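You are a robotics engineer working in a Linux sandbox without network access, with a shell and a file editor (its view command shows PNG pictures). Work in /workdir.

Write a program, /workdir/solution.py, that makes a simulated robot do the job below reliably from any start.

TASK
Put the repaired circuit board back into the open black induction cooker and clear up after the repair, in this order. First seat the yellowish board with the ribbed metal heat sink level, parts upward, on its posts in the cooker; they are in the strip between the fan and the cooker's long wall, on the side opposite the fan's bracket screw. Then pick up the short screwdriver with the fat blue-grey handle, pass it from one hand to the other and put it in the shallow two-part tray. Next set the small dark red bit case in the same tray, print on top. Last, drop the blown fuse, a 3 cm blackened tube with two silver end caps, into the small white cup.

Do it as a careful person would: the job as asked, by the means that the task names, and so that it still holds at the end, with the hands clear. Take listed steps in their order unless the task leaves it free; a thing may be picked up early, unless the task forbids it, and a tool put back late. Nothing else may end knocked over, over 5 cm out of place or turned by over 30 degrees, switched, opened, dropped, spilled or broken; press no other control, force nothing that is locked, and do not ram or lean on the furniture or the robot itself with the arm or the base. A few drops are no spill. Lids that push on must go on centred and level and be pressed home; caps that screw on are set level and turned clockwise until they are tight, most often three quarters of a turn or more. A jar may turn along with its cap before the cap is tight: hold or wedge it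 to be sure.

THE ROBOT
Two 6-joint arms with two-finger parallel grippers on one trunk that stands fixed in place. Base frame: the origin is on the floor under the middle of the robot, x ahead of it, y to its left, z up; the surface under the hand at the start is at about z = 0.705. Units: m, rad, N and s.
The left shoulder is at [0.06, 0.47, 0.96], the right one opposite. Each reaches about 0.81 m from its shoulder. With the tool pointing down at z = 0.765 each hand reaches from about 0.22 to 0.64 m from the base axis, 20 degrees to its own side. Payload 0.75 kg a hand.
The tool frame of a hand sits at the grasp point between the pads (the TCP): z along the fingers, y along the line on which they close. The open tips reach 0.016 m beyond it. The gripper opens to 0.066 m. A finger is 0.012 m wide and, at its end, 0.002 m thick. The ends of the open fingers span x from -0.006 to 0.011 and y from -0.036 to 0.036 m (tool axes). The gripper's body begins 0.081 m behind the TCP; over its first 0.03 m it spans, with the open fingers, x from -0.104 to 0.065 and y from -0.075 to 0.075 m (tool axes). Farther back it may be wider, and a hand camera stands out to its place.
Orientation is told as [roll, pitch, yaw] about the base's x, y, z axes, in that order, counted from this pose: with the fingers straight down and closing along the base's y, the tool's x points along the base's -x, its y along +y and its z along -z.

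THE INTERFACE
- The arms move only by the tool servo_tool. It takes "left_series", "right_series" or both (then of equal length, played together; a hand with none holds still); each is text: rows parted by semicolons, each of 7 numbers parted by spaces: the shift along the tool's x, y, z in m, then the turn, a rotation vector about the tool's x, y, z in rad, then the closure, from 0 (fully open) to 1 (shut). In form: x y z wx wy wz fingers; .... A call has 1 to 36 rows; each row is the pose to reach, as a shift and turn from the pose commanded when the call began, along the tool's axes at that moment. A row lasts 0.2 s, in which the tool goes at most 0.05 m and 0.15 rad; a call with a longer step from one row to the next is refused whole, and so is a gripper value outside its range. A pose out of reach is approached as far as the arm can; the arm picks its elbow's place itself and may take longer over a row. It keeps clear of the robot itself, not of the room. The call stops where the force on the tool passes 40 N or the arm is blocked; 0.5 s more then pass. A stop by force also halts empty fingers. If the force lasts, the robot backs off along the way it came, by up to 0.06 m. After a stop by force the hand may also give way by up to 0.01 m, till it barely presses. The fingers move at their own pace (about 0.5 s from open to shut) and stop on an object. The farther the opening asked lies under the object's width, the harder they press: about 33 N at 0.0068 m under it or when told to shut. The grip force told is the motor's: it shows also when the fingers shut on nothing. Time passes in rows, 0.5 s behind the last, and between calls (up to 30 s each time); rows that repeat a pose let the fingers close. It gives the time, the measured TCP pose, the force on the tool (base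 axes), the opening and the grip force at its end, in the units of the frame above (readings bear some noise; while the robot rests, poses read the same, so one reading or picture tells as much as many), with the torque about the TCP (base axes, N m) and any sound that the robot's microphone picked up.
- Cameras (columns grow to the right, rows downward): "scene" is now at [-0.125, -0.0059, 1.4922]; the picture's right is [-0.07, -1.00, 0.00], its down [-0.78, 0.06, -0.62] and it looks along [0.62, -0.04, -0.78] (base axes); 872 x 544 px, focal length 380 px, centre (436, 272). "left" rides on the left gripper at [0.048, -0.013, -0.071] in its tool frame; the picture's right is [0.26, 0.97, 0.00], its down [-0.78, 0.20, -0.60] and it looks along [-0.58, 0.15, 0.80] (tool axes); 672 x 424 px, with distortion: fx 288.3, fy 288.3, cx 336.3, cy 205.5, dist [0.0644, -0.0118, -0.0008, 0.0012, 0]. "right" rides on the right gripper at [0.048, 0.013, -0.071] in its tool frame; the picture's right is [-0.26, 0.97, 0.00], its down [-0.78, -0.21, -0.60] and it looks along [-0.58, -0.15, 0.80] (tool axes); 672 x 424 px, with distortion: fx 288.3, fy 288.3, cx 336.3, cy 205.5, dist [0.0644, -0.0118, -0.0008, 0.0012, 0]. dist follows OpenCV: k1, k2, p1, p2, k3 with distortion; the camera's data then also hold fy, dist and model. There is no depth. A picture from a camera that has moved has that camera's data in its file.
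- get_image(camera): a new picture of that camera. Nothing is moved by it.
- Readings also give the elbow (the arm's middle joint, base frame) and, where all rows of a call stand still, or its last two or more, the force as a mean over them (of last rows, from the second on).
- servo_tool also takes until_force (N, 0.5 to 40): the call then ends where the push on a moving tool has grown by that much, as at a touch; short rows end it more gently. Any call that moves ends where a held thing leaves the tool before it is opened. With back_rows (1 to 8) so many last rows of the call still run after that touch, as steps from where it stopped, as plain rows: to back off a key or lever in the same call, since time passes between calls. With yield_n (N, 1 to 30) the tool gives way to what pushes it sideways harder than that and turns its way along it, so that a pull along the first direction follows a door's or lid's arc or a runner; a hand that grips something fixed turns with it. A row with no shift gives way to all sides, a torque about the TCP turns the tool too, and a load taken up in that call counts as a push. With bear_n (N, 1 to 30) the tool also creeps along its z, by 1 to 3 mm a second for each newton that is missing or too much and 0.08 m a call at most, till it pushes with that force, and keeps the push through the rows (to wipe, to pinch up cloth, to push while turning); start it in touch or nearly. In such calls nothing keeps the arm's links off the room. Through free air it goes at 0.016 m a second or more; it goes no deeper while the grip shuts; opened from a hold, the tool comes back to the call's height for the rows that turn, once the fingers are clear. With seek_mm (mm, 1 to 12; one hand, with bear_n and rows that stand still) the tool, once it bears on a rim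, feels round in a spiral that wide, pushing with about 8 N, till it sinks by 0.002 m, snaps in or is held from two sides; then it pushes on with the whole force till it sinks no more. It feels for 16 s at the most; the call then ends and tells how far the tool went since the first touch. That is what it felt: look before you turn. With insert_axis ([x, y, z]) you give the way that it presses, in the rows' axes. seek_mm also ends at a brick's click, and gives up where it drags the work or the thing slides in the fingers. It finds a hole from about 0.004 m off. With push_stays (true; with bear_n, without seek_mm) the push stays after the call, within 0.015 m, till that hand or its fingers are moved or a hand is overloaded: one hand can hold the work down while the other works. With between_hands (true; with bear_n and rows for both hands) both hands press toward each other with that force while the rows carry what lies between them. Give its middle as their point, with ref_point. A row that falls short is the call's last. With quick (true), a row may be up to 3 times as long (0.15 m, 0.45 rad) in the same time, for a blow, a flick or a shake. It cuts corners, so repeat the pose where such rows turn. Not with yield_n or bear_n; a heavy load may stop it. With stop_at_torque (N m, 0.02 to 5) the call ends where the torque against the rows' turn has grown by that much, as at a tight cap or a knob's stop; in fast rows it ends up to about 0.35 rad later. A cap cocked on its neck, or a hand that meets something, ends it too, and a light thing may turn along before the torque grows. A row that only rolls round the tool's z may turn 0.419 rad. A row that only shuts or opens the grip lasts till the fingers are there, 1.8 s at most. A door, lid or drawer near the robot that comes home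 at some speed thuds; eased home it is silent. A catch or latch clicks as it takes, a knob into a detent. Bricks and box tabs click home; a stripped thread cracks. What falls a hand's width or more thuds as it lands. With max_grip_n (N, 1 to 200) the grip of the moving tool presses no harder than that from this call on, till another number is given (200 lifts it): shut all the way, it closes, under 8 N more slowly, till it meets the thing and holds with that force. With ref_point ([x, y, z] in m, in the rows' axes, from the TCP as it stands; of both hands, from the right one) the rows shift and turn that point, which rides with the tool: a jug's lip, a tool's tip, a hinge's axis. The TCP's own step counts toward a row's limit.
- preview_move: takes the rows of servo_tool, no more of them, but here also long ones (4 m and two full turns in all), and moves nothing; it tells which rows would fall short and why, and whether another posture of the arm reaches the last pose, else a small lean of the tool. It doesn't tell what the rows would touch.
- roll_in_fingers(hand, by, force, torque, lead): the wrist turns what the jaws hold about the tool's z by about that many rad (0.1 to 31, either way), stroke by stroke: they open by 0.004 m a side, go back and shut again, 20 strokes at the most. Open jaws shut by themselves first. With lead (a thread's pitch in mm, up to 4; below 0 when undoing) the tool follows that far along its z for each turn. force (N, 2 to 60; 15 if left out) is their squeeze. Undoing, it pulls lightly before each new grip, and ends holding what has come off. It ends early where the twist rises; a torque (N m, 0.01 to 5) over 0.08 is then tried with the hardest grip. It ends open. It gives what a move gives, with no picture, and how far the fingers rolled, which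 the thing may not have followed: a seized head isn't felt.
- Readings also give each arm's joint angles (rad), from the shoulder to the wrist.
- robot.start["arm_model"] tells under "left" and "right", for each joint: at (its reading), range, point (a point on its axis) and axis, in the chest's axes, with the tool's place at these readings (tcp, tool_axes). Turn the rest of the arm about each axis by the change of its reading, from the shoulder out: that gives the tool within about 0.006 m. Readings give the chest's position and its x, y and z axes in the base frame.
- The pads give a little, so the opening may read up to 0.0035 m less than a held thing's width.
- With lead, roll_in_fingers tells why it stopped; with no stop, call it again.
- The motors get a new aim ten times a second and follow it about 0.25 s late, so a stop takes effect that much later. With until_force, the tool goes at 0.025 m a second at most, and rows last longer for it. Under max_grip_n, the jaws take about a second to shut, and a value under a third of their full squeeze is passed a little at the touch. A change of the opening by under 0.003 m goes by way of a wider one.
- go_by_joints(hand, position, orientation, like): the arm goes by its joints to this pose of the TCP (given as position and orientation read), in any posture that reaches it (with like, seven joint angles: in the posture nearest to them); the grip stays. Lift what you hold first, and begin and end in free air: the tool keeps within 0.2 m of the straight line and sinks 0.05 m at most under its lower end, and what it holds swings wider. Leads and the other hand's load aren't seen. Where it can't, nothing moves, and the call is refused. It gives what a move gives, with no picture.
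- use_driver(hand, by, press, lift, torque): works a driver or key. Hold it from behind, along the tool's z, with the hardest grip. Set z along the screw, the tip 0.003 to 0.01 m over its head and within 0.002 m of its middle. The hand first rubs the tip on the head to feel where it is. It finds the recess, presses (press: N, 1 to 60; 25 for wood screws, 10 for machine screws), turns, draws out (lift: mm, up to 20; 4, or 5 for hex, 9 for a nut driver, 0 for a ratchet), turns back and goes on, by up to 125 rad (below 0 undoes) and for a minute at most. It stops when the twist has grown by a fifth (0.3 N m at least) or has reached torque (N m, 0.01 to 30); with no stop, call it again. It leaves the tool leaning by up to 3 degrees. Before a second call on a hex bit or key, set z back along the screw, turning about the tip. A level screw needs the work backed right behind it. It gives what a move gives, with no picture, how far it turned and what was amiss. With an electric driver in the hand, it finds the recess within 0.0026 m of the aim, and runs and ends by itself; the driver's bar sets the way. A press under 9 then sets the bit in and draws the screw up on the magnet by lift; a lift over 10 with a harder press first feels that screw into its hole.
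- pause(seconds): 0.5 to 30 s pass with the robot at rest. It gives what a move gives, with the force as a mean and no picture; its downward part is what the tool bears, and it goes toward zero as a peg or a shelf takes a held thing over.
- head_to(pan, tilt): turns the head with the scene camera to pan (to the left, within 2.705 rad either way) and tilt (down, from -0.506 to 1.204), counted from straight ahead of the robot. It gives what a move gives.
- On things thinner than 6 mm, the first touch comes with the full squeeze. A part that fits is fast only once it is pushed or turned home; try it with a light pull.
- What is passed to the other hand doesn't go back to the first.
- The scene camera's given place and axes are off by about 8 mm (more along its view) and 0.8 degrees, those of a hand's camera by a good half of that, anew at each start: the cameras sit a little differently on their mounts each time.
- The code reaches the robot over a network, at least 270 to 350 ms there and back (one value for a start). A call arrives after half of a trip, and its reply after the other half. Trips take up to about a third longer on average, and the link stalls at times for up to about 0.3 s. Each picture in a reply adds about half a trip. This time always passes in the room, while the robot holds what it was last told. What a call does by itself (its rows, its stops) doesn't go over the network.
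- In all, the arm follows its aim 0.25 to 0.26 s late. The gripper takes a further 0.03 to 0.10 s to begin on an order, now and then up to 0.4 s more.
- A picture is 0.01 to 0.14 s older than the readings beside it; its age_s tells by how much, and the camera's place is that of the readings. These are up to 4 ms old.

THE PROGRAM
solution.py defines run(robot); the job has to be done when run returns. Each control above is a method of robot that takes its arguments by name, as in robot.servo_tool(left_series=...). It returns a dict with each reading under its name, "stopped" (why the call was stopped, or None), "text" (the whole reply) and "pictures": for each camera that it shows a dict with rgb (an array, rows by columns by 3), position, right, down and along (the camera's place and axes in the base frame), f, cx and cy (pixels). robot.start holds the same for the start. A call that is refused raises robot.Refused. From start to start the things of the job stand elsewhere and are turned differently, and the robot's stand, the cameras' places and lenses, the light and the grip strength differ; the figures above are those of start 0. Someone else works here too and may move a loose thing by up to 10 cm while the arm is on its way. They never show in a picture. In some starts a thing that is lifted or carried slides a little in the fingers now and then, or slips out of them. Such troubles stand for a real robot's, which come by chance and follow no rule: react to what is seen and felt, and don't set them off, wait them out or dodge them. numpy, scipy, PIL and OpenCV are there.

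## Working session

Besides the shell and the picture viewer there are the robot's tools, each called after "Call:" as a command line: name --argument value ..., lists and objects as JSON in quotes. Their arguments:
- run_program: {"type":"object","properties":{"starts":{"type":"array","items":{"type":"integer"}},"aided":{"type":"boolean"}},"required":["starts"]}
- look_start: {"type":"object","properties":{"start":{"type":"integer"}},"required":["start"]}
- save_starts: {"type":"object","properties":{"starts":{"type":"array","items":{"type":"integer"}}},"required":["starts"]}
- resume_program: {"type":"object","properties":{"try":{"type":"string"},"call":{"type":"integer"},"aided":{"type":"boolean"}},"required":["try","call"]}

Start 0 reads:
time: 0.0
left_position: [0.3315, 0.1253, 1.0227]
left_orientation: [0.01, 0.009, 0.0]
left_ft_force: [-0.9, -0.5, 0.2]
left_wrist_torque: [0.0, -0.01, -0.01]
left_opening: 0.0661
left_grasp_force: 0.0
left_joint angles: [0.904, 0.286, 0.0, 1.314, 0.0, 1.557, 0.902]
left_elbow: [0.1463, 0.3584, 1.2312]
right_position: [0.3793, -0.1762, 0.9911]
right_orientation: [-0.009, 0.009, 0.002]
right_ft_force: [-0.2, -0.2, 0.8]
right_wrist_torque: [0.01, 0.03, 0.01]
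right_opening: 0.0659
right_grasp_force: 0.0
right_joint angles: [0.745, 0.278, 0.0, 1.431, -0.002, 1.445, 0.742]
right_elbow: [0.165, -0.3725, 1.233]
chest position: [0.0, -0.0, 0.96]
chest axes: [[1.0, -0.0002, 0.0], [0.0002, 1.0, 0.0], [0.0, 0.0, 1.0]]
head pan, tilt: [-0.072, 0.897]
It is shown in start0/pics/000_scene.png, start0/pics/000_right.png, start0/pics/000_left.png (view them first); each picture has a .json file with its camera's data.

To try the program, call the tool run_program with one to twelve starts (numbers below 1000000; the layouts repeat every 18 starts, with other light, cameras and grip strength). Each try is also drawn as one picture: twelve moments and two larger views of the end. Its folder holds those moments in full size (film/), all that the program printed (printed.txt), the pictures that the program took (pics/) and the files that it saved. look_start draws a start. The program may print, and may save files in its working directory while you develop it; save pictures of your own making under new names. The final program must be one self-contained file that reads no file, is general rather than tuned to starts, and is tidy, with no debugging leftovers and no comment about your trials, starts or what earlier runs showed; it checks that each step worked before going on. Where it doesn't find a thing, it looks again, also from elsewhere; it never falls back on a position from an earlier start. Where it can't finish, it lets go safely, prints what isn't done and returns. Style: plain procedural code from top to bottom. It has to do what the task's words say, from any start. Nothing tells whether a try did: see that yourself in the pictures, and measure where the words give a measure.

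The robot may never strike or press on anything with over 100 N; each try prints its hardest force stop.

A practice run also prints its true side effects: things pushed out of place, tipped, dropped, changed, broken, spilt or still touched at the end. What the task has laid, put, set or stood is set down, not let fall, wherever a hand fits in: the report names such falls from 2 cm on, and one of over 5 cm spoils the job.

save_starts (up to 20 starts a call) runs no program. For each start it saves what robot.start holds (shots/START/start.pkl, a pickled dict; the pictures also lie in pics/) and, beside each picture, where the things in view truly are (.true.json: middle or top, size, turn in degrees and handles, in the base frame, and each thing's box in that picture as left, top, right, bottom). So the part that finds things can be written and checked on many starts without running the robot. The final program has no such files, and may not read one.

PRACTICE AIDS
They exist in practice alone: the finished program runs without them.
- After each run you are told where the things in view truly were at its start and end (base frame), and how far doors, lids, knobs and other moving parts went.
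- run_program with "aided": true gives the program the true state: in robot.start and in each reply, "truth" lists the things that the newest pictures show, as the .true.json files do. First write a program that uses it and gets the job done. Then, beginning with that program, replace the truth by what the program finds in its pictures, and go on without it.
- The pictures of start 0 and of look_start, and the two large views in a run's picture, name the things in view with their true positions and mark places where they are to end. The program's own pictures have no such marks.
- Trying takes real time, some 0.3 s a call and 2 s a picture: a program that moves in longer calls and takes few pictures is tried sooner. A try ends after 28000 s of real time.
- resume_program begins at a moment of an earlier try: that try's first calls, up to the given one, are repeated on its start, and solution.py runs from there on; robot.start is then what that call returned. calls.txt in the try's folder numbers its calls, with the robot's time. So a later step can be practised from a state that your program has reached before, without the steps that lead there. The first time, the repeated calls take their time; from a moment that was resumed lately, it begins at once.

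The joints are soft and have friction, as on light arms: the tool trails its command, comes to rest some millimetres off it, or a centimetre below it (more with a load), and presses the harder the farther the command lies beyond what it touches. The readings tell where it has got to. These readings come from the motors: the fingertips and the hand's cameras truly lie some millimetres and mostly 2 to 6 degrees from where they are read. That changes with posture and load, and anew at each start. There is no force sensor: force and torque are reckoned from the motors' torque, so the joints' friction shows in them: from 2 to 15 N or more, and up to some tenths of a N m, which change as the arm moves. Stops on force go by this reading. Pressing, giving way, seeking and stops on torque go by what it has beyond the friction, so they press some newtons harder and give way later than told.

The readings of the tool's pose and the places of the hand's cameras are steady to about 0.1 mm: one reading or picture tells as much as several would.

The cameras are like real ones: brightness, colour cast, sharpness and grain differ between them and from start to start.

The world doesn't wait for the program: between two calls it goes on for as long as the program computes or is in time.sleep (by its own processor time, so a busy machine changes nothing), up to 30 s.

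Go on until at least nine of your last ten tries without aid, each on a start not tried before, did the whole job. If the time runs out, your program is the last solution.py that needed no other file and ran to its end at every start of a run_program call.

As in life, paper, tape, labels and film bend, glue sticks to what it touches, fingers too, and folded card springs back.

```bash
cd /workdir; ls -laR . | head -50; cat start0/pics/*.json; nproc; free -g; python3 -V; pip list 2>/dev/null
```

```text
.:
total 16
drwxr-xr-x  4 agent agent 4096 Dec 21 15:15 .
drwxr-xr-x 22 root  root  4096 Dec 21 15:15 ..
drwxr-xr-x  2 agent agent 4096 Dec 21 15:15 pics
drwxr-xr-x  3 agent agent 4096 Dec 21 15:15 start0

./pics:
total 8
drwxr-xr-x 2 agent agent 4096 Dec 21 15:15 .
drwxr-xr-x 4 agent agent 4096 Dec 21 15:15 ..

./start0:
total 12
drwxr-xr-x 3 agent agent 4096 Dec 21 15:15 .
drwxr-xr-x 4 agent agent 4096 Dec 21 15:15 ..
drwxr-xr-x 2 agent agent 4096 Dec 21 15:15 pics

./start0/pics:
total 1500
drwxr-xr-x 2 agent agent   4096 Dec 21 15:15 .
drwxr-xr-x 3 agent agent   4096 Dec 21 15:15 ..
-rw-r--r-- 1 agent agent    276 Jan  1  1970 000_left.json
-rw-r--r-- 1 agent agent 421156 Jan  1  1970 000_left.png
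-rw-r--r-- 1 agent agent    279 Jan  1  1970 000_right.json
-rw-r--r-- 1 agent agent 403562 Jan  1  1970 000_right.png
-rw-r--r-- 1 agent agent    199 Jan  1  1970 000_scene.json
-rw-r--r-- 1 agent agent 686734 Jan  1  1970 000_scene.png
{"position": [0.2838, 0.1116, 1.0942], "right": [-0.2556, 0.9667, 0.0125], "down": [0.7795, 0.1984, 0.5942], "along": [0.5719, 0.1616, -0.8042], "f": 288.3, "cx": 336.3, "cy": 205.5, "fy": 288.3, "dist": [0.0644, -0.0118, -0.0008, 0.0012, 0], "model": "radial", "age_s": 0.02}{"position": [0.3327, -0.1624, 1.0624], "right": [0.2542, 0.9671, -0.0098], "down": [0.7798, -0.1989, 0.5937], "along": [0.5722, -0.1586, -0.8046], "f": 288.3, "cx": 336.3, "cy": 205.5, "fy": 288.3, "dist": [0.0644, -0.0118, -0.0008, 0.0012, 0], "model": "radial", "age_s": 0.04}{"position": [-0.125, -0.0059, 1.4922], "right": [-0.0717, -0.9974, 0.0], "down": [-0.7791, 0.056, -0.6244], "along": [0.6228, -0.0447, -0.7811], "f": 380.1, "cx": 436.0, "cy": 272.0, "age_s": 0.026}2
               total        used        free      shared  buff/cache   available
Mem:               3           0           3           0           0           3
Swap:              0           0           0
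Python 3.13.15
```

View /workdir/start0/pics/000_scene.png

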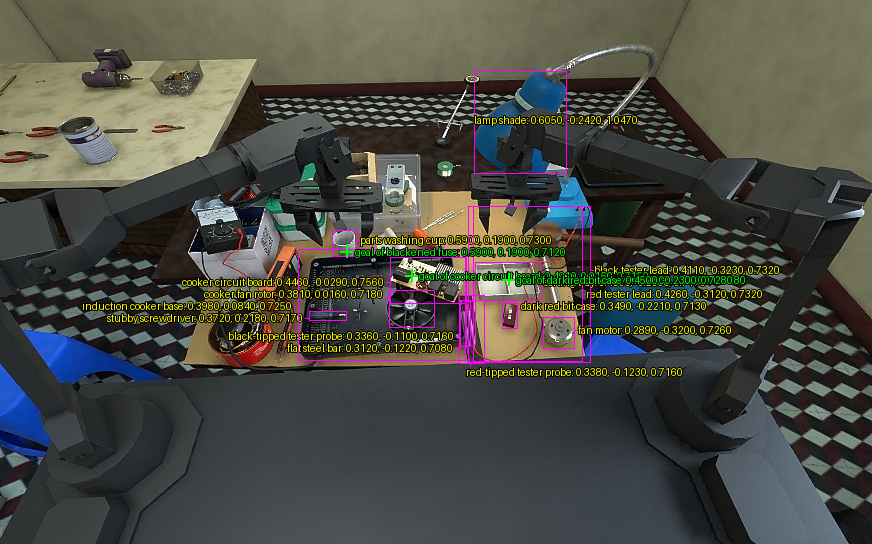

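View /workdir/start0/pics/000_left.png

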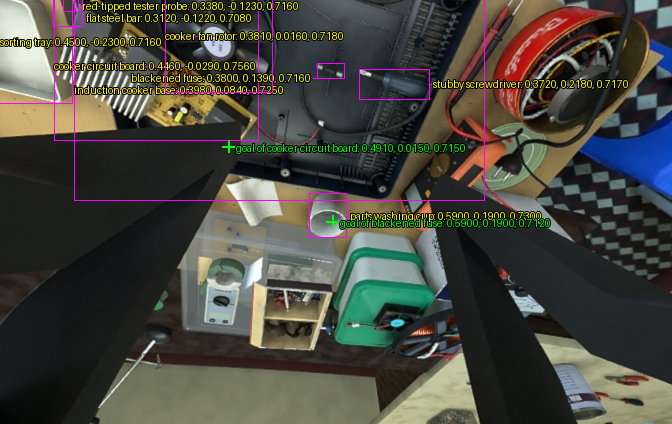

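View /workdir/start0/pics/000_right.png

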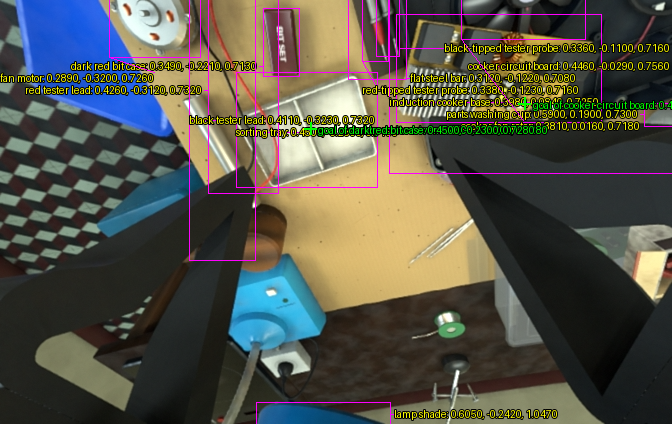

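Call:
save_starts --starts '[0,1,2,3,4,5,6,7,8,9,10,11,12,13,14,15,16,17]'

```text
shots/0: start.pkl, pics/000_scene.true.json, pics/000_right.true.json, pics/000_left.true.json
shots/1: start.pkl, pics/000_scene.true.json, pics/000_right.true.json, pics/000_left.true.json
shots/2: start.pkl, pics/000_scene.true.json, pics/000_right.true.json, pics/000_left.true.json
shots/3: start.pkl, pics/000_scene.true.json, pics/000_right.true.json, pics/000_left.true.json
shots/4: start.pkl, pics/000_scene.true.json, pics/000_right.true.json, pics/000_left.true.json
shots/5: start.pkl, pics/000_scene.true.json, pics/000_right.true.json, pics/000_left.true.json
shots/6: start.pkl, pics/000_scene.true.json, pics/000_right.true.json, pics/000_left.true.json
shots/7: start.pkl, pics/000_scene.true.json, pics/000_right.true.json, pics/000_left.true.json
shots/8: start.pkl, pics/000_scene.true.json, pics/000_right.true.json, pics/000_left.true.json
shots/9: start.pkl, pics/000_scene.true.json, pics/000_right.true.json, pics/000_left.true.json
shots/10: start.pkl, pics/000_scene.true.json, pics/000_right.true.json, pics/000_left.true.json
shots/11: start.pkl, pics/000_scene.true.json, pics/000_right.true.json, pics/000_left.true.json
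shots/12: start.pkl, pics/000_scene.true.json, pics/000_right.true.json, pics/000_left.true.json
shots/13: start.pkl, pics/000_scene.true.json, pics/000_right.true.json, pics/000_left.true.json
shots/14: start.pkl, pics/000_scene.true.json, pics/000_right.true.json, pics/000_left.true.json
shots/15: start.pkl, pics/000_scene.true.json, pics/000_right.true.json, pics/000_left.true.json
shots/16: start.pkl, pics/000_scene.true.json, pics/000_right.true.json, pics/000_left.true.json
shots/17: start.pkl, pics/000_scene.true.json, pics/000_right.true.json, pics/000_left.true.json
```

```bash
cd /workdir; ls -R shots/0; cat shots/0/pics/000_scene.true.json; echo; python3 -c "
import pickle
d=pickle.load(open('shots/0/start.pkl','rb'))
for k,v in d.items():
    if k=='pictures':
        for c,p in v.items(): print(c,{a:(b.shape if a=='rgb' else b) for a,b in p.items()})
    else: print(k,repr(v))
"; python3 -c "import cv2,scipy,numpy,PIL;print(cv2.__version__,scipy.__version__,numpy.__version__,PIL.__version__)"; python3 -c "import matplotlib"; python3 -c "import torch"; python3 -c "import sklearn"; which gcc g++ cc
```

```text
shots/0:
pics
start.pkl

shots/0/pics:
000_left.json
000_left.png
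000_left.true.json
000_right.json
000_right.png
000_right.true.json
000_scene.json
000_scene.png
000_scene.true.json
{"time_s": 0.0, "things": [{"name": "cooker circuit board", "centre": [0.446, -0.029, 0.756], "size": [0.17, 0.082, 0.027], "yaw": -116.0, "tilt": 0, "foot_top_z": [0.743, 0.77], "box": [390, 257, 466, 303]}, {"name": "cooker's board posts", "top": [0.491, 0.015, 0.715], "size": [0.176, 0.088], "yaw": -88.0}, {"name": "stubby screwdriver", "centre": [0.372, 0.218, 0.717], "size": [0.088, 0.02, 0.02], "yaw": -90.0, "tilt": 3, "foot_top_z": [0.705, 0.73], "box": [309, 311, 346, 320]}, {"name": "sorting tray", "centre": [0.45, -0.23, 0.716], "size": [0.15, 0.1, 0.022], "yaw": -90.0, "tilt": 0, "foot_top_z": [0.705, 0.727], "box": [475, 262, 540, 300]}, {"name": "dark red bit case", "centre": [0.349, -0.221, 0.713], "size": [0.06, 0.03, 0.016], "yaw": -18.0, "tilt": 0, "foot_top_z": [0.705, 0.721], "box": [502, 303, 517, 328]}, {"name": "blackened fuse", "centre": [0.38, 0.139, 0.716], "size": [0.032, 0.006, 0.006], "yaw": -90.0, "tilt": 17, "foot_top_z": [0.708, 0.723]}, {"name": "parts washing cup", "centre": [0.59, 0.19, 0.73], "size": [0.06, 0.058, 0.05], "yaw": -90.0, "tilt": 0, "foot_top_z": [0.705, 0.755], "box": [332, 230, 356, 256]}, {"name": "lamp shade", "centre": [0.605, -0.242, 1.047], "handles": [[0.516, -0.227, 1.001]], "moves": "turns", "axis": [1.0, 0.0, 0.0], "pivot": [0.605, -0.277, 1.155], "now": -0.0, "shut_open": [-25.0, 25.0], "box": [474, 71, 566, 173]}, {"name": "red-tipped tester probe", "centre": [0.338, -0.123, 0.716], "size": [0.126, 0.011, 0.011], "yaw": 3.0, "tilt": 1, "foot_top_z": [0.709, 0.723], "box": [466, 301, 475, 345]}, {"name": "black-tipped tester probe", "centre": [0.336, -0.11, 0.716], "size": [0.126, 0.011, 0.011], "yaw":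 3.0, "tilt": 1, "foot_top_z": [0.709, 0.723], "box": [460, 300, 470, 346]}, {"name": "flat steel bar", "centre": [0.312, -0.122, 0.708], "size": [0.205, 0.036, 0.006], "yaw": -178.0, "tilt": 0, "foot_top_z": [0.705, 0.711], "box": [459, 295, 484, 363]}, {"name": "red tester lead", "centre": [0.426, -0.312, 0.732], "corners": [[0.67, -0.472, 0.751], [0.267, -0.125, 0.714], [0.235, -0.186, 0.707], [0.67, -0.472, 0.751]], "top_z": 0.773, "box": [473, 206, 582, 361]}, {"name": "black tester lead", "centre": [0.411, -0.323, 0.732], "corners": [[0.67, -0.492, 0.751], [0.266, -0.112, 0.714], [0.225, -0.192, 0.709], [0.655, -0.493, 0.768]], "top_z": 0.773, "box": [468, 206, 590, 362]}, {"name": "fan motor", "centre": [0.289, -0.32, 0.726], "size": [0.061, 0.061, 0.043], "yaw": -70.0, "tilt": 0, "foot_top_z": [0.705, 0.748], "box": [543, 317, 574, 348]}, {"name": "induction cooker base", "centre": [0.398, 0.084, 0.725], "size": [0.368, 0.283, 0.04], "yaw": -88.0, "tilt": 0, "foot_top_z": [0.705, 0.745], "box": [298, 249, 465, 360]}, {"name": "cooker fan rotor", "centre": [0.381, 0.016, 0.718], "moves": "turns", "axis": [0.0, 0.0, 1.0], "pivot": [0.381, 0.016, 0.717], "now": -0.0, "shut_open": [0.0, 360.0], "box": [389, 290, 434, 327]}]}
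stopped None
text 'time: 0.0\nleft_position: [0.3315, 0.1253, 1.0227]\nleft_orientation: [0.01, 0.009, 0.0]\nleft_ft_force: [-0.9, -0.5, 0.2]\nleft_wrist_torque: [0.0, -0.01, -0.01]\nleft_opening: 0.0661\nleft_grasp_force: 0.0\nleft_joint angles: [0.904, 0.286, 0.0, 1.314, 0.0, 1.557, 0.902]\nleft_elbow: [0.1463, 0.3584, 1.2312]\nright_position: [0.3793, -0.1762, 0.9911]\nright_orientation: [-0.009, 0.009, 0.002]\nright_ft_force: [-0.2, -0.2, 0.8]\nright_wrist_torque: [0.01, 0.03, 0.01]\nright_opening: 0.0659\nright_grasp_force: 0.0\nright_joint angles: [0.745, 0.278, 0.0, 1.431, -0.002, 1.445, 0.742]\nright_elbow: [0.165, -0.3725, 1.233]\nchest position: [0.0, -0.0, 0.96]\nchest axes: [[1.0, -0.0002, 0.0], [0.0002, 1.0, 0.0], [0.0, 0.0, 1.0]]\nhead pan, tilt: [-0.072, 0.897]'
time 0.0
left_position [0.3315, 0.1253, 1.0227]
left_orientation [0.01, 0.009, 0.0]
left_ft_force [-0.9, -0.5, 0.2]
left_wrist_torque [0.0, -0.01, -0.01]
left_opening 0.0661
left_grasp_force 0.0
left_joint angles [0.904, 0.286, 0.0, 1.314, 0.0, 1.557, 0.902]
left_elbow [0.1463, 0.3584, 1.2312]
right_position [0.3793, -0.1762, 0.9911]
right_orientation [-0.009, 0.009, 0.002]
right_ft_force [-0.2, -0.2, 0.8]
right_wrist_torque [0.01, 0.03, 0.01]
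right_opening 0.0659
right_grasp_force 0.0
right_joint angles [0.745, 0.278, 0.0, 1.431, -0.002, 1.445, 0.742]
right_elbow [0.165, -0.3725, 1.233]
chest position [0.0, -0.0, 0.96]
chest axes [[1.0, -0.0002, 0.0], [0.0002, 1.0, 0.0], [0.0, 0.0, 1.0]]
head pan, tilt [-0.072, 0.897]
scene {'position': array([-0.125 , -0.0059,  1.4922]), 'right': array([-0.0717, -0.9974,  0.    ]), 'down': array([-0.7791,  0.056 , -0.6244]), 'along': array([ 0.6228, -0.0447, -0.7811]), 'f': 380.1, 'cx': 436.0, 'cy': 272.0, 'age_s': 0.026, 'rgb': (544, 872, 3)}
right {'position': array([ 0.3327, -0.1624,  1.0624]), 'right': array([ 0.2542,  0.9671, -0.0098]), 'down': array([ 0.7798, -0.1989,  0.5937]), 'along': array([ 0.5722, -0.1586, -0.8046]), 'f': 288.3, 'cx': 336.3, 'cy': 205.5, 'fy': 288.3, 'dist': array([ 0.0644, -0.0118, -0.0008,  0.0012,  0.    ]), 'model': 'radial', 'age_s': 0.04, 'rgb': (424, 672, 3)}
left {'position': array([0.2838, 0.1116, 1.0942]), 'right': array([-0.2556,  0.9667,  0.0125]), 'down': array([0.7795, 0.1984, 0.5942]), 'along': array([ 0.5719,  0.1616, -0.8042]), 'f': 288.3, 'cx': 336.3, 'cy': 205.5, 'fy': 288.3, 'dist': array([ 0.0644, -0.0118, -0.0008,  0.0012,  0.    ]), 'model': 'radial', 'age_s': 0.02, 'rgb': (424, 672, 3)}
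arm_model {'left': {'at': [0.90356, 0.28554, 0.0, 1.31371, 0.00052, 1.55631, 0.90216], 'range': [[-3.05433, 3.05433], [-1.81514, 1.22173], [0.0, 0.0], [0.03491, 3.10669], [-3.05433, 3.05433], [-1.8326, 2.19911], [-3.05433, 3.05433]], 'point': [[0.06, 0.47, -0.048], [0.06, 0.47, 0.0], [0.06, 0.47, 0.0], [0.1476, 0.3588, 0.2711], [0.2713, 0.2017, 0.2654], [0.3332, 0.1232, 0.2626], [0.3323, 0.1243, 0.1578]], 'axis': [[0.0, 0.0, -1.0], [0.7855, 0.6188, 0.0], [0.0, 0.0, 0.0], [0.7855, 0.6188, 0.0], [-0.6186, 0.7852, 0.0284], [0.7855, 0.6188, -0.0005], [0.009, -0.0107, 0.9999]], 'slides': [False, False, False, False, False, False, False], 'tcp': [0.3315, 0.1253, 0.0628], 'tool_axes': [[-1.0, 0.0006, 0.0082], [0.0007, 0.9999, 0.0106], [-0.0082, 0.0107, -0.9999]]}, 'right': {'at': [0.74473, 0.27751, 0.0, 1.43169, -0.00087, 1.44513, 0.74264], 'range': [[-3.05433, 3.05433], [-1.81514, 1.22173], [0.0, 0.0], [0.03491, 3.10669], [-3.05433, 3.05433], [-1.8326, 2.19911], [-3.05433, 3.05433]], 'point': [[0.06, -0.47, -0.0481], [0.06, -0.47, 0.0], [0.06, -0.47, 0.0], [0.1625, -0.3755, 0.2722], [0.3082, -0.2412, 0.2446], [0.381, -0.1741, 0.2308], [0.3801, -0.1751, 0.1261]], 'axis': [[0.0, 0.0, 1.0], [-0.6778, 0.7353, 0.0], [0.0, 0.0, 0.0], [-0.6778, 0.7353, 0.0], [0.7282, 0.6713, -0.138], [-0.6779, 0.7352, -0.0009], [-0.0089, -0.0094, -0.9999]], 'slides': [False, False, False, False, False, False, False], 'tcp': [0.3793, -0.176, 0.0311], 'tool_axes': [[-1.0, -0.0014, 0.0081], [-0.0015, 1.0, -0.0094], [-0.0081, -0.0094, -0.9999]]}}
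4.12.0 1.16.1 2.3.5 12.3.0Traceback (most recent call last):
  File "<string>", line 1, in <module>
    import matplotlib
ModuleNotFoundError: No module named 'matplotlib'
Traceback (most recent call last):
  File "<string>", line 1, in <module>
    import torch
ModuleNotFoundError: No module named 'torch'
Traceback (most recent call last):
  File "<string>", line 1, in <module>
    import sklearn
ModuleNotFoundError: No module named 'sklearn'
which: no gcc in (/usr/local/sbin:/usr/local/bin:/usr/sbin:/usr/bin:/sbin:/bin)
which: no g++ in (/usr/local/sbin:/usr/local/bin:/usr/sbin:/usr/bin:/sbin:/bin)
which: no cc in (/usr/local/sbin:/usr/local/bin:/usr/sbin:/usr/bin:/sbin:/bin)
```

```bash
cd /workdir; mkdir -p dev; cat > dev/tab.py <<'E'
import json,pickle
names=["induction cooker base","cooker fan rotor","cooker's board posts","cooker circuit board","stubby screwdriver","blackened fuse","sorting tray","dark red bit case","parts washing cup","lamp shade"]
T={}
for s in range(18):
    d={}
    for c in ['scene','left','right']:
        for t in json.load(open(f'shots/{s}/pics/000_{c}.true.json'))['things']: d.setdefault(t['name'],t)
    T[s]=d
alln=set()
for s in T: alln|=set(T[s])
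print(alln)
for n in names:
    print(n)
    for s in T:
        t=T[s].get(n)
        if t: print('  ',s,t.get('centre',t.get('top')),t.get('size'),t.get('yaw'),t.get('tilt'),t.get('foot_top_z'))
        else: print('  ',s,None)
for s in range(18):
    d=pickle.load(open(f'shots/{s}/start.pkl','rb'))
    print(s,d['left_position'],d['right_position'],d['head pan, tilt'],d['pictures']['scene']['position'],d['pictures']['scene']['f'],d['pictures']['left']['f'],d['pictures']['right']['f'],d['chest position'])
E
python3 dev/tab.py
```

```text
{'red meter probe', 'red tester lead', 'black meter probe', 'round steel tube', 'fan motor', 'induction cooker base', 'parts washing cup', 'red-tipped tester probe', "cooker's board posts", 'black tester lead', 'relay', 'stubby screwdriver', 'digital multimeter', 'cooker fan rotor', 'cooker mains cord', 'digital multimeter dial', 'blackened fuse', 'black-tipped tester probe', 'lamp shade', 'flat steel bar', 'fan bracket screw', 'cooker circuit board', 'red meter lead', 'dark red bit case', 'sorting tray', 'stiff wire offcut'}
induction cooker base
   0 [0.398, 0.084, 0.725] [0.368, 0.283, 0.04] -88.0 0 [0.705, 0.745]
   1 [0.398, 0.134, 0.725] [0.368, 0.283, 0.04] -88.0 0 [0.705, 0.745]
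   2 None
   3 [0.448, 0.084, 0.725] [0.368, 0.283, 0.04] -88.0 0 [0.705, 0.745]
   4 [0.448, 0.084, 0.725] [0.368, 0.283, 0.04] -88.0 0 [0.705, 0.745]
   5 [0.448, 0.134, 0.725] [0.368, 0.283, 0.04] -88.0 0 [0.705, 0.745]
   6 None
   7 [0.448, 0.034, 0.725] [0.368, 0.283, 0.04] -88.0 0 [0.705, 0.745]
   8 [0.498, 0.133, 0.725] [0.368, 0.283, 0.04] -88.0 0 [0.705, 0.745]
   9 [0.448, 0.034, 0.725] [0.368, 0.283, 0.04] -88.0 0 [0.705, 0.745]
   10 [0.398, 0.134, 0.725] [0.368, 0.283, 0.04] -88.0 0 [0.705, 0.745]
   11 None
   12 [0.448, 0.084, 0.725] [0.368, 0.283, 0.04] -88.0 0 [0.705, 0.745]
   13 [0.398, 0.134, 0.725] [0.368, 0.283, 0.04] -88.0 0 [0.705, 0.745]
   14 [0.398, 0.084, 0.725] [0.368, 0.283, 0.04] -88.0 0 [0.705, 0.745]
   15 [0.398, 0.134, 0.725] [0.368, 0.283, 0.04] -88.0 0 [0.705, 0.745]
   16 [0.448, 0.034, 0.725] [0.368, 0.283, 0.04] -88.0 0 [0.705, 0.745]
   17 [0.448, 0.134, 0.725] [0.368, 0.283, 0.04] -88.0 0 [0.705, 0.745]
cooker fan rotor
   0 [0.381, 0.016, 0.718] None None None None
   1 [0.381, 0.066, 0.718] None None None None
   2 None
   3 None
   4 [0.431, 0.016, 0.718] None None None None
   5 [0.431, 0.066, 0.718] None None None None
   6 [0.481, -0.034, 0.718] None None None None
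   7 None
   8 [0.481, 0.066, 0.718] None None None None
   9 [0.431, -0.034, 0.718] None None None None
   10 [0.381, 0.066, 0.718] None None None None
   11 None
   12 [0.431, 0.016, 0.718] None None None None
   13 [0.381, 0.066, 0.718] None None None None
   14 None
   15 None
   16 [0.431, -0.034, 0.718] None None None None
   17 [0.431, 0.066, 0.718] None None None None
cooker's board posts
   0 [0.491, 0.015, 0.715] [0.176, 0.088] -88.0 None None
   1 None
   2 [0.541, 0.015, 0.715] [0.176, 0.088] -88.0 None None
   3 None
   4 None
   5 [0.541, 0.065, 0.715] [0.176, 0.088] -88.0 None None
   6 None
   7 None
   8 [0.591, 0.065, 0.715] [0.176, 0.088] -88.0 None None
   9 [0.541, -0.035, 0.715] [0.176, 0.088] -88.0 None None
   10 [0.491, 0.065, 0.715] [0.176, 0.088] -88.0 None None
   11 [0.541, -0.035, 0.715] [0.176, 0.088] -88.0 None None
   12 None
   13 None
   14 [0.491, 0.015, 0.715] [0.176, 0.088] -88.0 None None
   15 [0.491, 0.065, 0.715] [0.176, 0.088] -88.0 None None
   16 None
   17 [0.541, 0.065, 0.715] [0.176, 0.088] -88.0 None None
cooker circuit board
   0 [0.446, -0.029, 0.756] [0.17, 0.082, 0.027] -116.0 0 [0.743, 0.77]
   1 [0.446, 0.021, 0.756] [0.17, 0.082, 0.027] -116.0 0 [0.743, 0.77]
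   2 [0.496, -0.029, 0.756] [0.17, 0.082, 0.027] -116.0 0 [0.743, 0.77]
   3 [0.496, -0.029, 0.756] [0.17, 0.082, 0.027] -116.0 0 [0.743, 0.77]
   4 [0.496, -0.029, 0.756] [0.17, 0.082, 0.027] -116.0 0 [0.743, 0.77]
   5 [0.496, 0.021, 0.756] [0.17, 0.082, 0.027] -116.0 0 [0.743, 0.77]
   6 [0.546, -0.079, 0.756] [0.17, 0.082, 0.027] -116.0 0 [0.743, 0.77]
   7 [0.496, -0.079, 0.756] [0.17, 0.082, 0.027] -116.0 0 [0.743, 0.77]
   8 [0.546, 0.021, 0.756] [0.17, 0.082, 0.027] -116.0 0 [0.743, 0.77]
   9 [0.496, -0.079, 0.756] [0.17, 0.082, 0.027] -116.0 0 [0.743, 0.77]
   10 [0.446, 0.021, 0.756] [0.17, 0.082, 0.027] -116.0 0 [0.743, 0.77]
   11 [0.496, -0.079, 0.756] [0.17, 0.082, 0.027] -116.0 0 [0.743, 0.77]
   12 [0.496, -0.029, 0.756] [0.17, 0.082, 0.027] -116.0 0 [0.743, 0.77]
   13 [0.446, 0.021, 0.756] [0.17, 0.082, 0.027] -116.0 0 [0.743, 0.77]
   14 [0.446, -0.029, 0.756] [0.17, 0.082, 0.027] -116.0 0 [0.743, 0.77]
   15 [0.446, 0.021, 0.756] [0.17, 0.082, 0.027] -116.0 0 [0.743, 0.77]
   16 [0.496, -0.079, 0.756] [0.17, 0.082, 0.027] -116.0 0 [0.743, 0.77]
   17 [0.496, 0.021, 0.756] [0.17, 0.082, 0.027] -116.0 0 [0.743, 0.77]
stubby screwdriver
   0 [0.372, 0.218, 0.717] [0.088, 0.02, 0.02] -90.0 3 [0.705, 0.73]
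   1 [0.371, 0.268, 0.717] [0.088, 0.02, 0.02] -90.0 3 [0.705, 0.73]
   2 [0.422, 0.218, 0.717] [0.088, 0.02, 0.02] -90.0 3 [0.705, 0.73]
   3 [0.422, 0.218, 0.717] [0.088, 0.02, 0.02] -90.0 3 [0.705, 0.73]
   4 [0.422, 0.218, 0.717] [0.088, 0.02, 0.02] -90.0 3 [0.705, 0.73]
   5 [0.422, 0.268, 0.717] [0.088, 0.02, 0.02] -90.0 3 [0.705, 0.73]
   6 [0.472, 0.168, 0.717] [0.088, 0.02, 0.02] -90.0 3 [0.705, 0.73]
   7 [0.422, 0.168, 0.717] [0.088, 0.02, 0.02] -90.0 3 [0.705, 0.73]
   8 [0.472, 0.268, 0.717] [0.088, 0.02, 0.02] -90.0 3 [0.705, 0.73]
   9 [0.422, 0.168, 0.717] [0.088, 0.02, 0.02] -90.0 3 [0.705, 0.73]
   10 [0.372, 0.268, 0.717] [0.088, 0.02, 0.02] -90.0 3 [0.705, 0.73]
   11 [0.422, 0.168, 0.717] [0.088, 0.02, 0.02] -90.0 3 [0.705, 0.73]
   12 [0.422, 0.218, 0.717] [0.088, 0.02, 0.02] -90.0 3 [0.705, 0.73]
   13 [0.371, 0.268, 0.717] [0.088, 0.02, 0.02] -90.0 3 [0.705, 0.73]
   14 [0.371, 0.218, 0.717] [0.088, 0.02, 0.02] -90.0 3 [0.705, 0.73]
   15 [0.372, 0.268, 0.717] [0.088, 0.02, 0.02] -90.0 3 [0.705, 0.73]
   16 [0.421, 0.168, 0.717] [0.088, 0.02, 0.02] -90.0 3 [0.705, 0.73]
   17 [0.421, 0.268, 0.717] [0.088, 0.02, 0.02] -90.0 3 [0.705, 0.73]
blackened fuse
   0 [0.38, 0.139, 0.716] [0.032, 0.006, 0.006] -90.0 17 [0.708, 0.723]
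   1 [0.38, 0.189, 0.716] [0.032, 0.006, 0.006] -90.0 17 [0.708, 0.723]
   2 [0.43, 0.139, 0.716] [0.032, 0.006, 0.006] -90.0 17 [0.708, 0.723]
   3 [0.43, 0.139, 0.716] [0.032, 0.006, 0.006] -90.0 17 [0.708, 0.723]
   4 [0.43, 0.139, 0.716] [0.032, 0.006, 0.006] -90.0 17 [0.708, 0.723]
   5 [0.43, 0.189, 0.716] [0.032, 0.006, 0.006] -90.0 17 [0.708, 0.723]
   6 [0.48, 0.089, 0.716] [0.032, 0.006, 0.006] -90.0 17 [0.708, 0.723]
   7 [0.43, 0.089, 0.716] [0.032, 0.006, 0.006] -90.0 17 [0.708, 0.723]
   8 [0.48, 0.189, 0.716] [0.032, 0.006, 0.006] -90.0 17 [0.708, 0.723]
   9 [0.43, 0.089, 0.716] [0.032, 0.006, 0.006] -90.0 17 [0.708, 0.723]
   10 [0.38, 0.189, 0.716] [0.032, 0.006, 0.006] -90.0 17 [0.708, 0.723]
   11 [0.43, 0.089, 0.716] [0.032, 0.006, 0.006] -90.0 17 [0.708, 0.723]
   12 [0.43, 0.139, 0.716] [0.032, 0.006, 0.006] -90.0 17 [0.708, 0.723]
   13 [0.38, 0.189, 0.716] [0.032, 0.006, 0.006] -90.0 17 [0.708, 0.723]
   14 [0.38, 0.139, 0.716] [0.032, 0.006, 0.006] -90.0 17 [0.708, 0.723]
   15 [0.38, 0.189, 0.716] [0.032, 0.006, 0.006] -90.0 17 [0.708, 0.723]
   16 [0.43, 0.089, 0.716] [0.032, 0.006, 0.006] -90.0 17 [0.708, 0.723]
   17 [0.43, 0.189, 0.716] [0.032, 0.006, 0.006] -90.0 17 [0.708, 0.723]
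sorting tray
   0 [0.45, -0.23, 0.716] [0.15, 0.1, 0.022] -90.0 0 [0.705, 0.727]
   1 [0.509, -0.167, 0.716] [0.15, 0.1, 0.022] 93.0 0 [0.705, 0.727]
   2 [0.519, -0.234, 0.716] [0.15, 0.1, 0.022] 1.0 0 [0.705, 0.727]
   3 [0.502, -0.218, 0.716] [0.15, 0.1, 0.022] 21.0 0 [0.705, 0.727]
   4 [0.606, -0.195, 0.716] [0.15, 0.1, 0.022] -3.0 0 [0.705, 0.727]
   5 [0.548, -0.162, 0.716] [0.15, 0.1, 0.022] -100.0 0 [0.705, 0.727]
   6 [0.55, -0.28, 0.716] [0.15, 0.1, 0.022] -90.0 0 [0.705, 0.727]
   7 [0.538, -0.255, 0.716] [0.15, 0.1, 0.022] -83.0 0 [0.705, 0.727]
   8 [0.573, -0.144, 0.716] [0.15, 0.1, 0.022] 88.0 0 [0.705, 0.727]
   9 [0.478, -0.289, 0.716] [0.15, 0.1, 0.022] -180.0 0 [0.705, 0.727]
   10 [0.45, -0.18, 0.716] [0.15, 0.1, 0.022] -90.0 0 [0.705, 0.727]
   11 [0.513, -0.287, 0.716] [0.15, 0.1, 0.022] -6.0 0 [0.705, 0.727]
   12 [0.551, -0.209, 0.716] [0.15, 0.1, 0.022] -2.0 0 [0.705, 0.727]
   13 [0.459, -0.177, 0.716] [0.15, 0.1, 0.022] -1.0 0 [0.705, 0.727]
   14 [0.48, -0.205, 0.716] [0.15, 0.1, 0.022] 87.0 0 [0.705, 0.727]
   15 [0.447, -0.175, 0.716] [0.15, 0.1, 0.022] -178.0 0 [0.705, 0.727]
   16 [0.482, -0.283, 0.716] [0.15, 0.1, 0.022] 169.0 0 [0.705, 0.727]
   17 [0.561, -0.162, 0.716] [0.15, 0.1, 0.022] -102.0 0 [0.705, 0.727]
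dark red bit case
   0 [0.349, -0.221, 0.713] [0.06, 0.03, 0.016] -18.0 0 [0.705, 0.721]
   1 [0.379, -0.203, 0.713] [0.06, 0.03, 0.016] -87.0 0 [0.705, 0.721]
   2 [0.329, -0.165, 0.713] [0.06, 0.03, 0.016] 8.0 0 [0.705, 0.721]
   3 [0.355, -0.186, 0.713] [0.06, 0.03, 0.016] -129.0 0 [0.705, 0.721]
   4 [0.452, -0.253, 0.713] [0.06, 0.03, 0.016] 25.0 0 [0.705, 0.721]
   5 [0.438, -0.129, 0.713] [0.06, 0.03, 0.016] -41.0 0 [0.705, 0.721]
   6 [0.432, -0.235, 0.713] [0.06, 0.03, 0.016] 64.0 0 [0.705, 0.721]
   7 [0.331, -0.273, 0.713] [0.06, 0.03, 0.016] 53.0 0 [0.705, 0.721]
   8 [0.428, -0.133, 0.713] [0.06, 0.03, 0.016] 18.0 0 [0.705, 0.721]
   9 [0.355, -0.216, 0.713] [0.06, 0.03, 0.016] 176.0 0 [0.705, 0.721]
   10 [0.356, -0.167, 0.713] [0.06, 0.03, 0.016] 86.0 0 [0.705, 0.721]
   11 [0.347, -0.247, 0.713] [0.06, 0.03, 0.016] 56.0 0 [0.705, 0.721]
   12 [0.394, -0.218, 0.713] [0.06, 0.03, 0.016] -138.0 0 [0.705, 0.721]
   13 [0.282, -0.162, 0.713] [0.06, 0.03, 0.016] 91.0 0 [0.705, 0.721]
   14 [0.318, -0.2, 0.713] [0.06, 0.03, 0.016] -21.0 0 [0.705, 0.721]
   15 [0.291, -0.121, 0.713] [0.06, 0.03, 0.016] -21.0 0 [0.705, 0.721]
   16 [0.344, -0.236, 0.713] [0.06, 0.03, 0.016] -26.0 0 [0.705, 0.721]
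   17 [0.458, -0.132, 0.713] [0.06, 0.03, 0.016] -101.0 0 [0.705, 0.721]
parts washing cup
   0 [0.59, 0.19, 0.73] [0.06, 0.058, 0.05] -90.0 0 [0.705, 0.755]
   1 [0.593, 0.222, 0.73] [0.06, 0.058, 0.05] 4.0 0 [0.705, 0.755]
   2 [0.64, 0.19, 0.73] [0.06, 0.058, 0.05] -90.0 0 [0.705, 0.755]
   3 [0.64, 0.19, 0.73] [0.06, 0.058, 0.05] -90.0 0 [0.705, 0.755]
   4 [0.64, 0.19, 0.73] [0.06, 0.058, 0.05] -90.0 0 [0.705, 0.755]
   5 [0.64, 0.24, 0.73] [0.06, 0.058, 0.05] -90.0 0 [0.705, 0.755]
   6 [0.69, 0.14, 0.73] [0.06, 0.058, 0.05] -90.0 0 [0.705, 0.755]
   7 [0.64, 0.14, 0.73] [0.06, 0.058, 0.05] -90.0 0 [0.705, 0.755]
   8 [0.69, 0.24, 0.73] [0.06, 0.058, 0.05] -90.0 0 [0.705, 0.755]
   9 [0.64, 0.129, 0.73] [0.06, 0.058, 0.05] -93.0 0 [0.705, 0.755]
   10 [0.59, 0.24, 0.73] [0.06, 0.058, 0.05] -90.0 0 [0.705, 0.755]
   11 [0.642, 0.121, 0.73] [0.06, 0.058, 0.05] 172.0 0 [0.705, 0.755]
   12 [0.64, 0.19, 0.73] [0.06, 0.058, 0.05] -90.0 0 [0.705, 0.755]
   13 [0.59, 0.24, 0.73] [0.06, 0.058, 0.05] -90.0 0 [0.705, 0.755]
   14 [0.591, 0.16, 0.73] [0.06, 0.058, 0.05] 85.0 0 [0.705, 0.755]
   15 [0.59, 0.24, 0.73] [0.06, 0.058, 0.05] -90.0 0 [0.705, 0.755]
   16 [0.64, 0.14, 0.73] [0.06, 0.058, 0.05] -90.0 0 [0.705, 0.755]
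   17 [0.64, 0.24, 0.73] [0.06, 0.058, 0.05] -90.0 0 [0.705, 0.755]
lamp shade
   0 [0.605, -0.242, 1.047] None None None None
   1 [0.605, -0.192, 1.047] None None None None
   2 [0.655, -0.242, 1.047] None None None None
   3 None
   4 [0.655, -0.242, 1.047] None None None None
   5 [0.655, -0.192, 1.047] None None None None
   6 None
   7 [0.655, -0.292, 1.047] None None None None
   8 None
   9 [0.655, -0.292, 1.047] None None None None
   10 [0.605, -0.192, 1.047] None None None None
   11 [0.655, -0.292, 1.047] None None None None
   12 [0.655, -0.242, 1.047] None None None None
   13 [0.605, -0.192, 1.047] None None None None
   14 [0.605, -0.242, 1.047] None None None None
   15 [0.605, -0.192, 1.047] None None None None
   16 [0.655, -0.292, 1.047] None None None None
   17 None
0 [0.3315, 0.1253, 1.0227] [0.3793, -0.1762, 0.9911] [-0.072, 0.897] [-0.125  -0.0059  1.4922] 380.1 288.3 288.3 [0.0, -0.0, 0.96]
1 [0.3226, 0.1452, 1.0599] [0.3433, -0.0859, 0.9942] [0.127, 0.956] [-0.1292  0.01    1.4874] 369.3 288.3 288.3 [-0.0001, -0.0001, 0.9599]
2 [0.3163, 0.1597, 1.0714] [0.4098, -0.2068, 0.9872] [-0.108, 0.742] [-0.1166 -0.0098  1.5055] 374.9 288.3 288.3 [0.0002, -0.0001, 0.9601]
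3 [0.3736, 0.1872, 0.9716] [0.3649, -0.2038, 0.9942] [-0.23, 0.737] [-0.1182 -0.0208  1.506 ] 343.6 288.3 288.3 [0.0, 0.0002, 0.9599]
4 [0.3378, 0.106, 1.0109] [0.3335, -0.1194, 1.0442] [0.072, 1.018] [-0.1331  0.0054  1.4827] 379.5 288.3 288.3 [0.0001, 0.0, 0.9601]
5 [0.3217, 0.1488, 1.0271] [0.3306, -0.1269, 1.0345] [-0.077, 0.792] [-0.1189 -0.0067  1.5011] 400.6 288.3 288.3 [0.0001, -0.0, 0.96]
6 [0.3355, 0.1134, 1.0155] [0.3581, -0.2155, 0.9818] [0.002, 0.916] [-1.2610e-01  1.0000e-04  1.4905e+00] 426.1 288.3 288.3 [-0.0001, -0.0001, 0.96]
7 [0.3354, 0.1152, 1.0528] [0.343, -0.2397, 1.0604] [0.243, 0.888] [-0.1267  0.0199  1.4927] 347.2 288.3 288.3 [-0.0001, 0.0001, 0.9599]
8 [0.3661, 0.2026, 1.0053] [0.3438, -0.0805, 0.9658] [-0.244, 1.031] [-0.1362 -0.0177  1.4816] 396.0 288.3 288.3 [-0.0001, -0.0002, 0.9599]
9 [0.3469, 0.0704, 1.0152] [0.3522, -0.2256, 1.0506] [-0.307, 0.897] [-0.1271 -0.0253  1.49  ] 348.3 288.3 288.3 [0.0001, 0.0, 0.9599]
10 [0.322, 0.147, 1.0217] [0.3353, -0.1127, 1.0115] [0.241, 0.925] [-0.1289  0.0191  1.4898] 366.4 288.3 288.3 [-0.0, -0.0001, 0.9601]
11 [0.3368, 0.1088, 1.0344] [0.4216, -0.2864, 1.0196] [-0.323, 0.808] [-0.124  -0.0277  1.4996] 333.6 288.3 288.3 [-0.0, 0.0001, 0.9599]
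12 [0.3403, 0.0981, 1.0408] [0.3291, -0.1306, 1.0454] [-0.031, 0.867] [-0.123  -0.0026  1.4945] 444.2 288.3 288.3 [-0.0001, -0.0001, 0.96]
13 [0.3674, 0.2005, 1.0279] [0.3361, -0.1107, 1.0287] [0.195, 0.836] [-0.1227  0.0167  1.4972] 392.8 288.3 288.3 [-0.0001, 0.0, 0.96]
14 [0.3311, 0.1265, 1.0225] [0.3997, -0.2145, 1.0026] [-0.159, 0.742] [-0.1172 -0.0144  1.5055] 379.6 288.3 288.3 [-0.0001, -0.0001, 0.9601]
15 [0.3856, 0.2305, 1.0182] [0.3302, -0.1276, 1.018] [0.258, 0.988] [-0.1334  0.0195  1.4848] 417.7 288.3 288.3 [-0.0, -0.0001, 0.9602]
16 [0.3491, 0.0599, 1.0124] [0.4153, -0.2118, 0.966] [-0.129, 0.74] [-0.1167 -0.0117  1.5057] 372.4 288.3 288.3 [-0.0001, 0.0, 0.96]
17 [0.3797, 0.1744, 0.9765] [0.2816, -0.0679, 1.0242] [0.295, 0.981] [-0.1336  0.0223  1.4854] 415.0 288.3 288.3 [0.0002, -0.0, 0.96]
```

```bash
cd /workdir; python3 -c "
import pickle,cv2,numpy as np
ims=[]
for s in range(18):
    d=pickle.load(open(f'shots/{s}/start.pkl','rb'))
    im=d['pictures']['scene']['rgb'][170:400,230:640,::-1]
    im=cv2.resize(im,None,fx=1.6,fy=1.6,interpolation=cv2.INTER_CUBIC)
    cv2.putText(im,str(s),(5,25),0,0.9,(0,255,255),2)
    ims.append(im)
for k in range(2):
    cv2.imwrite(f'dev/m{k}.png',np.vstack([np.hstack(ims[k*9+i*3:k*9+i*3+3]) for i in range(3)]))
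"
```

```text
(no output)
```

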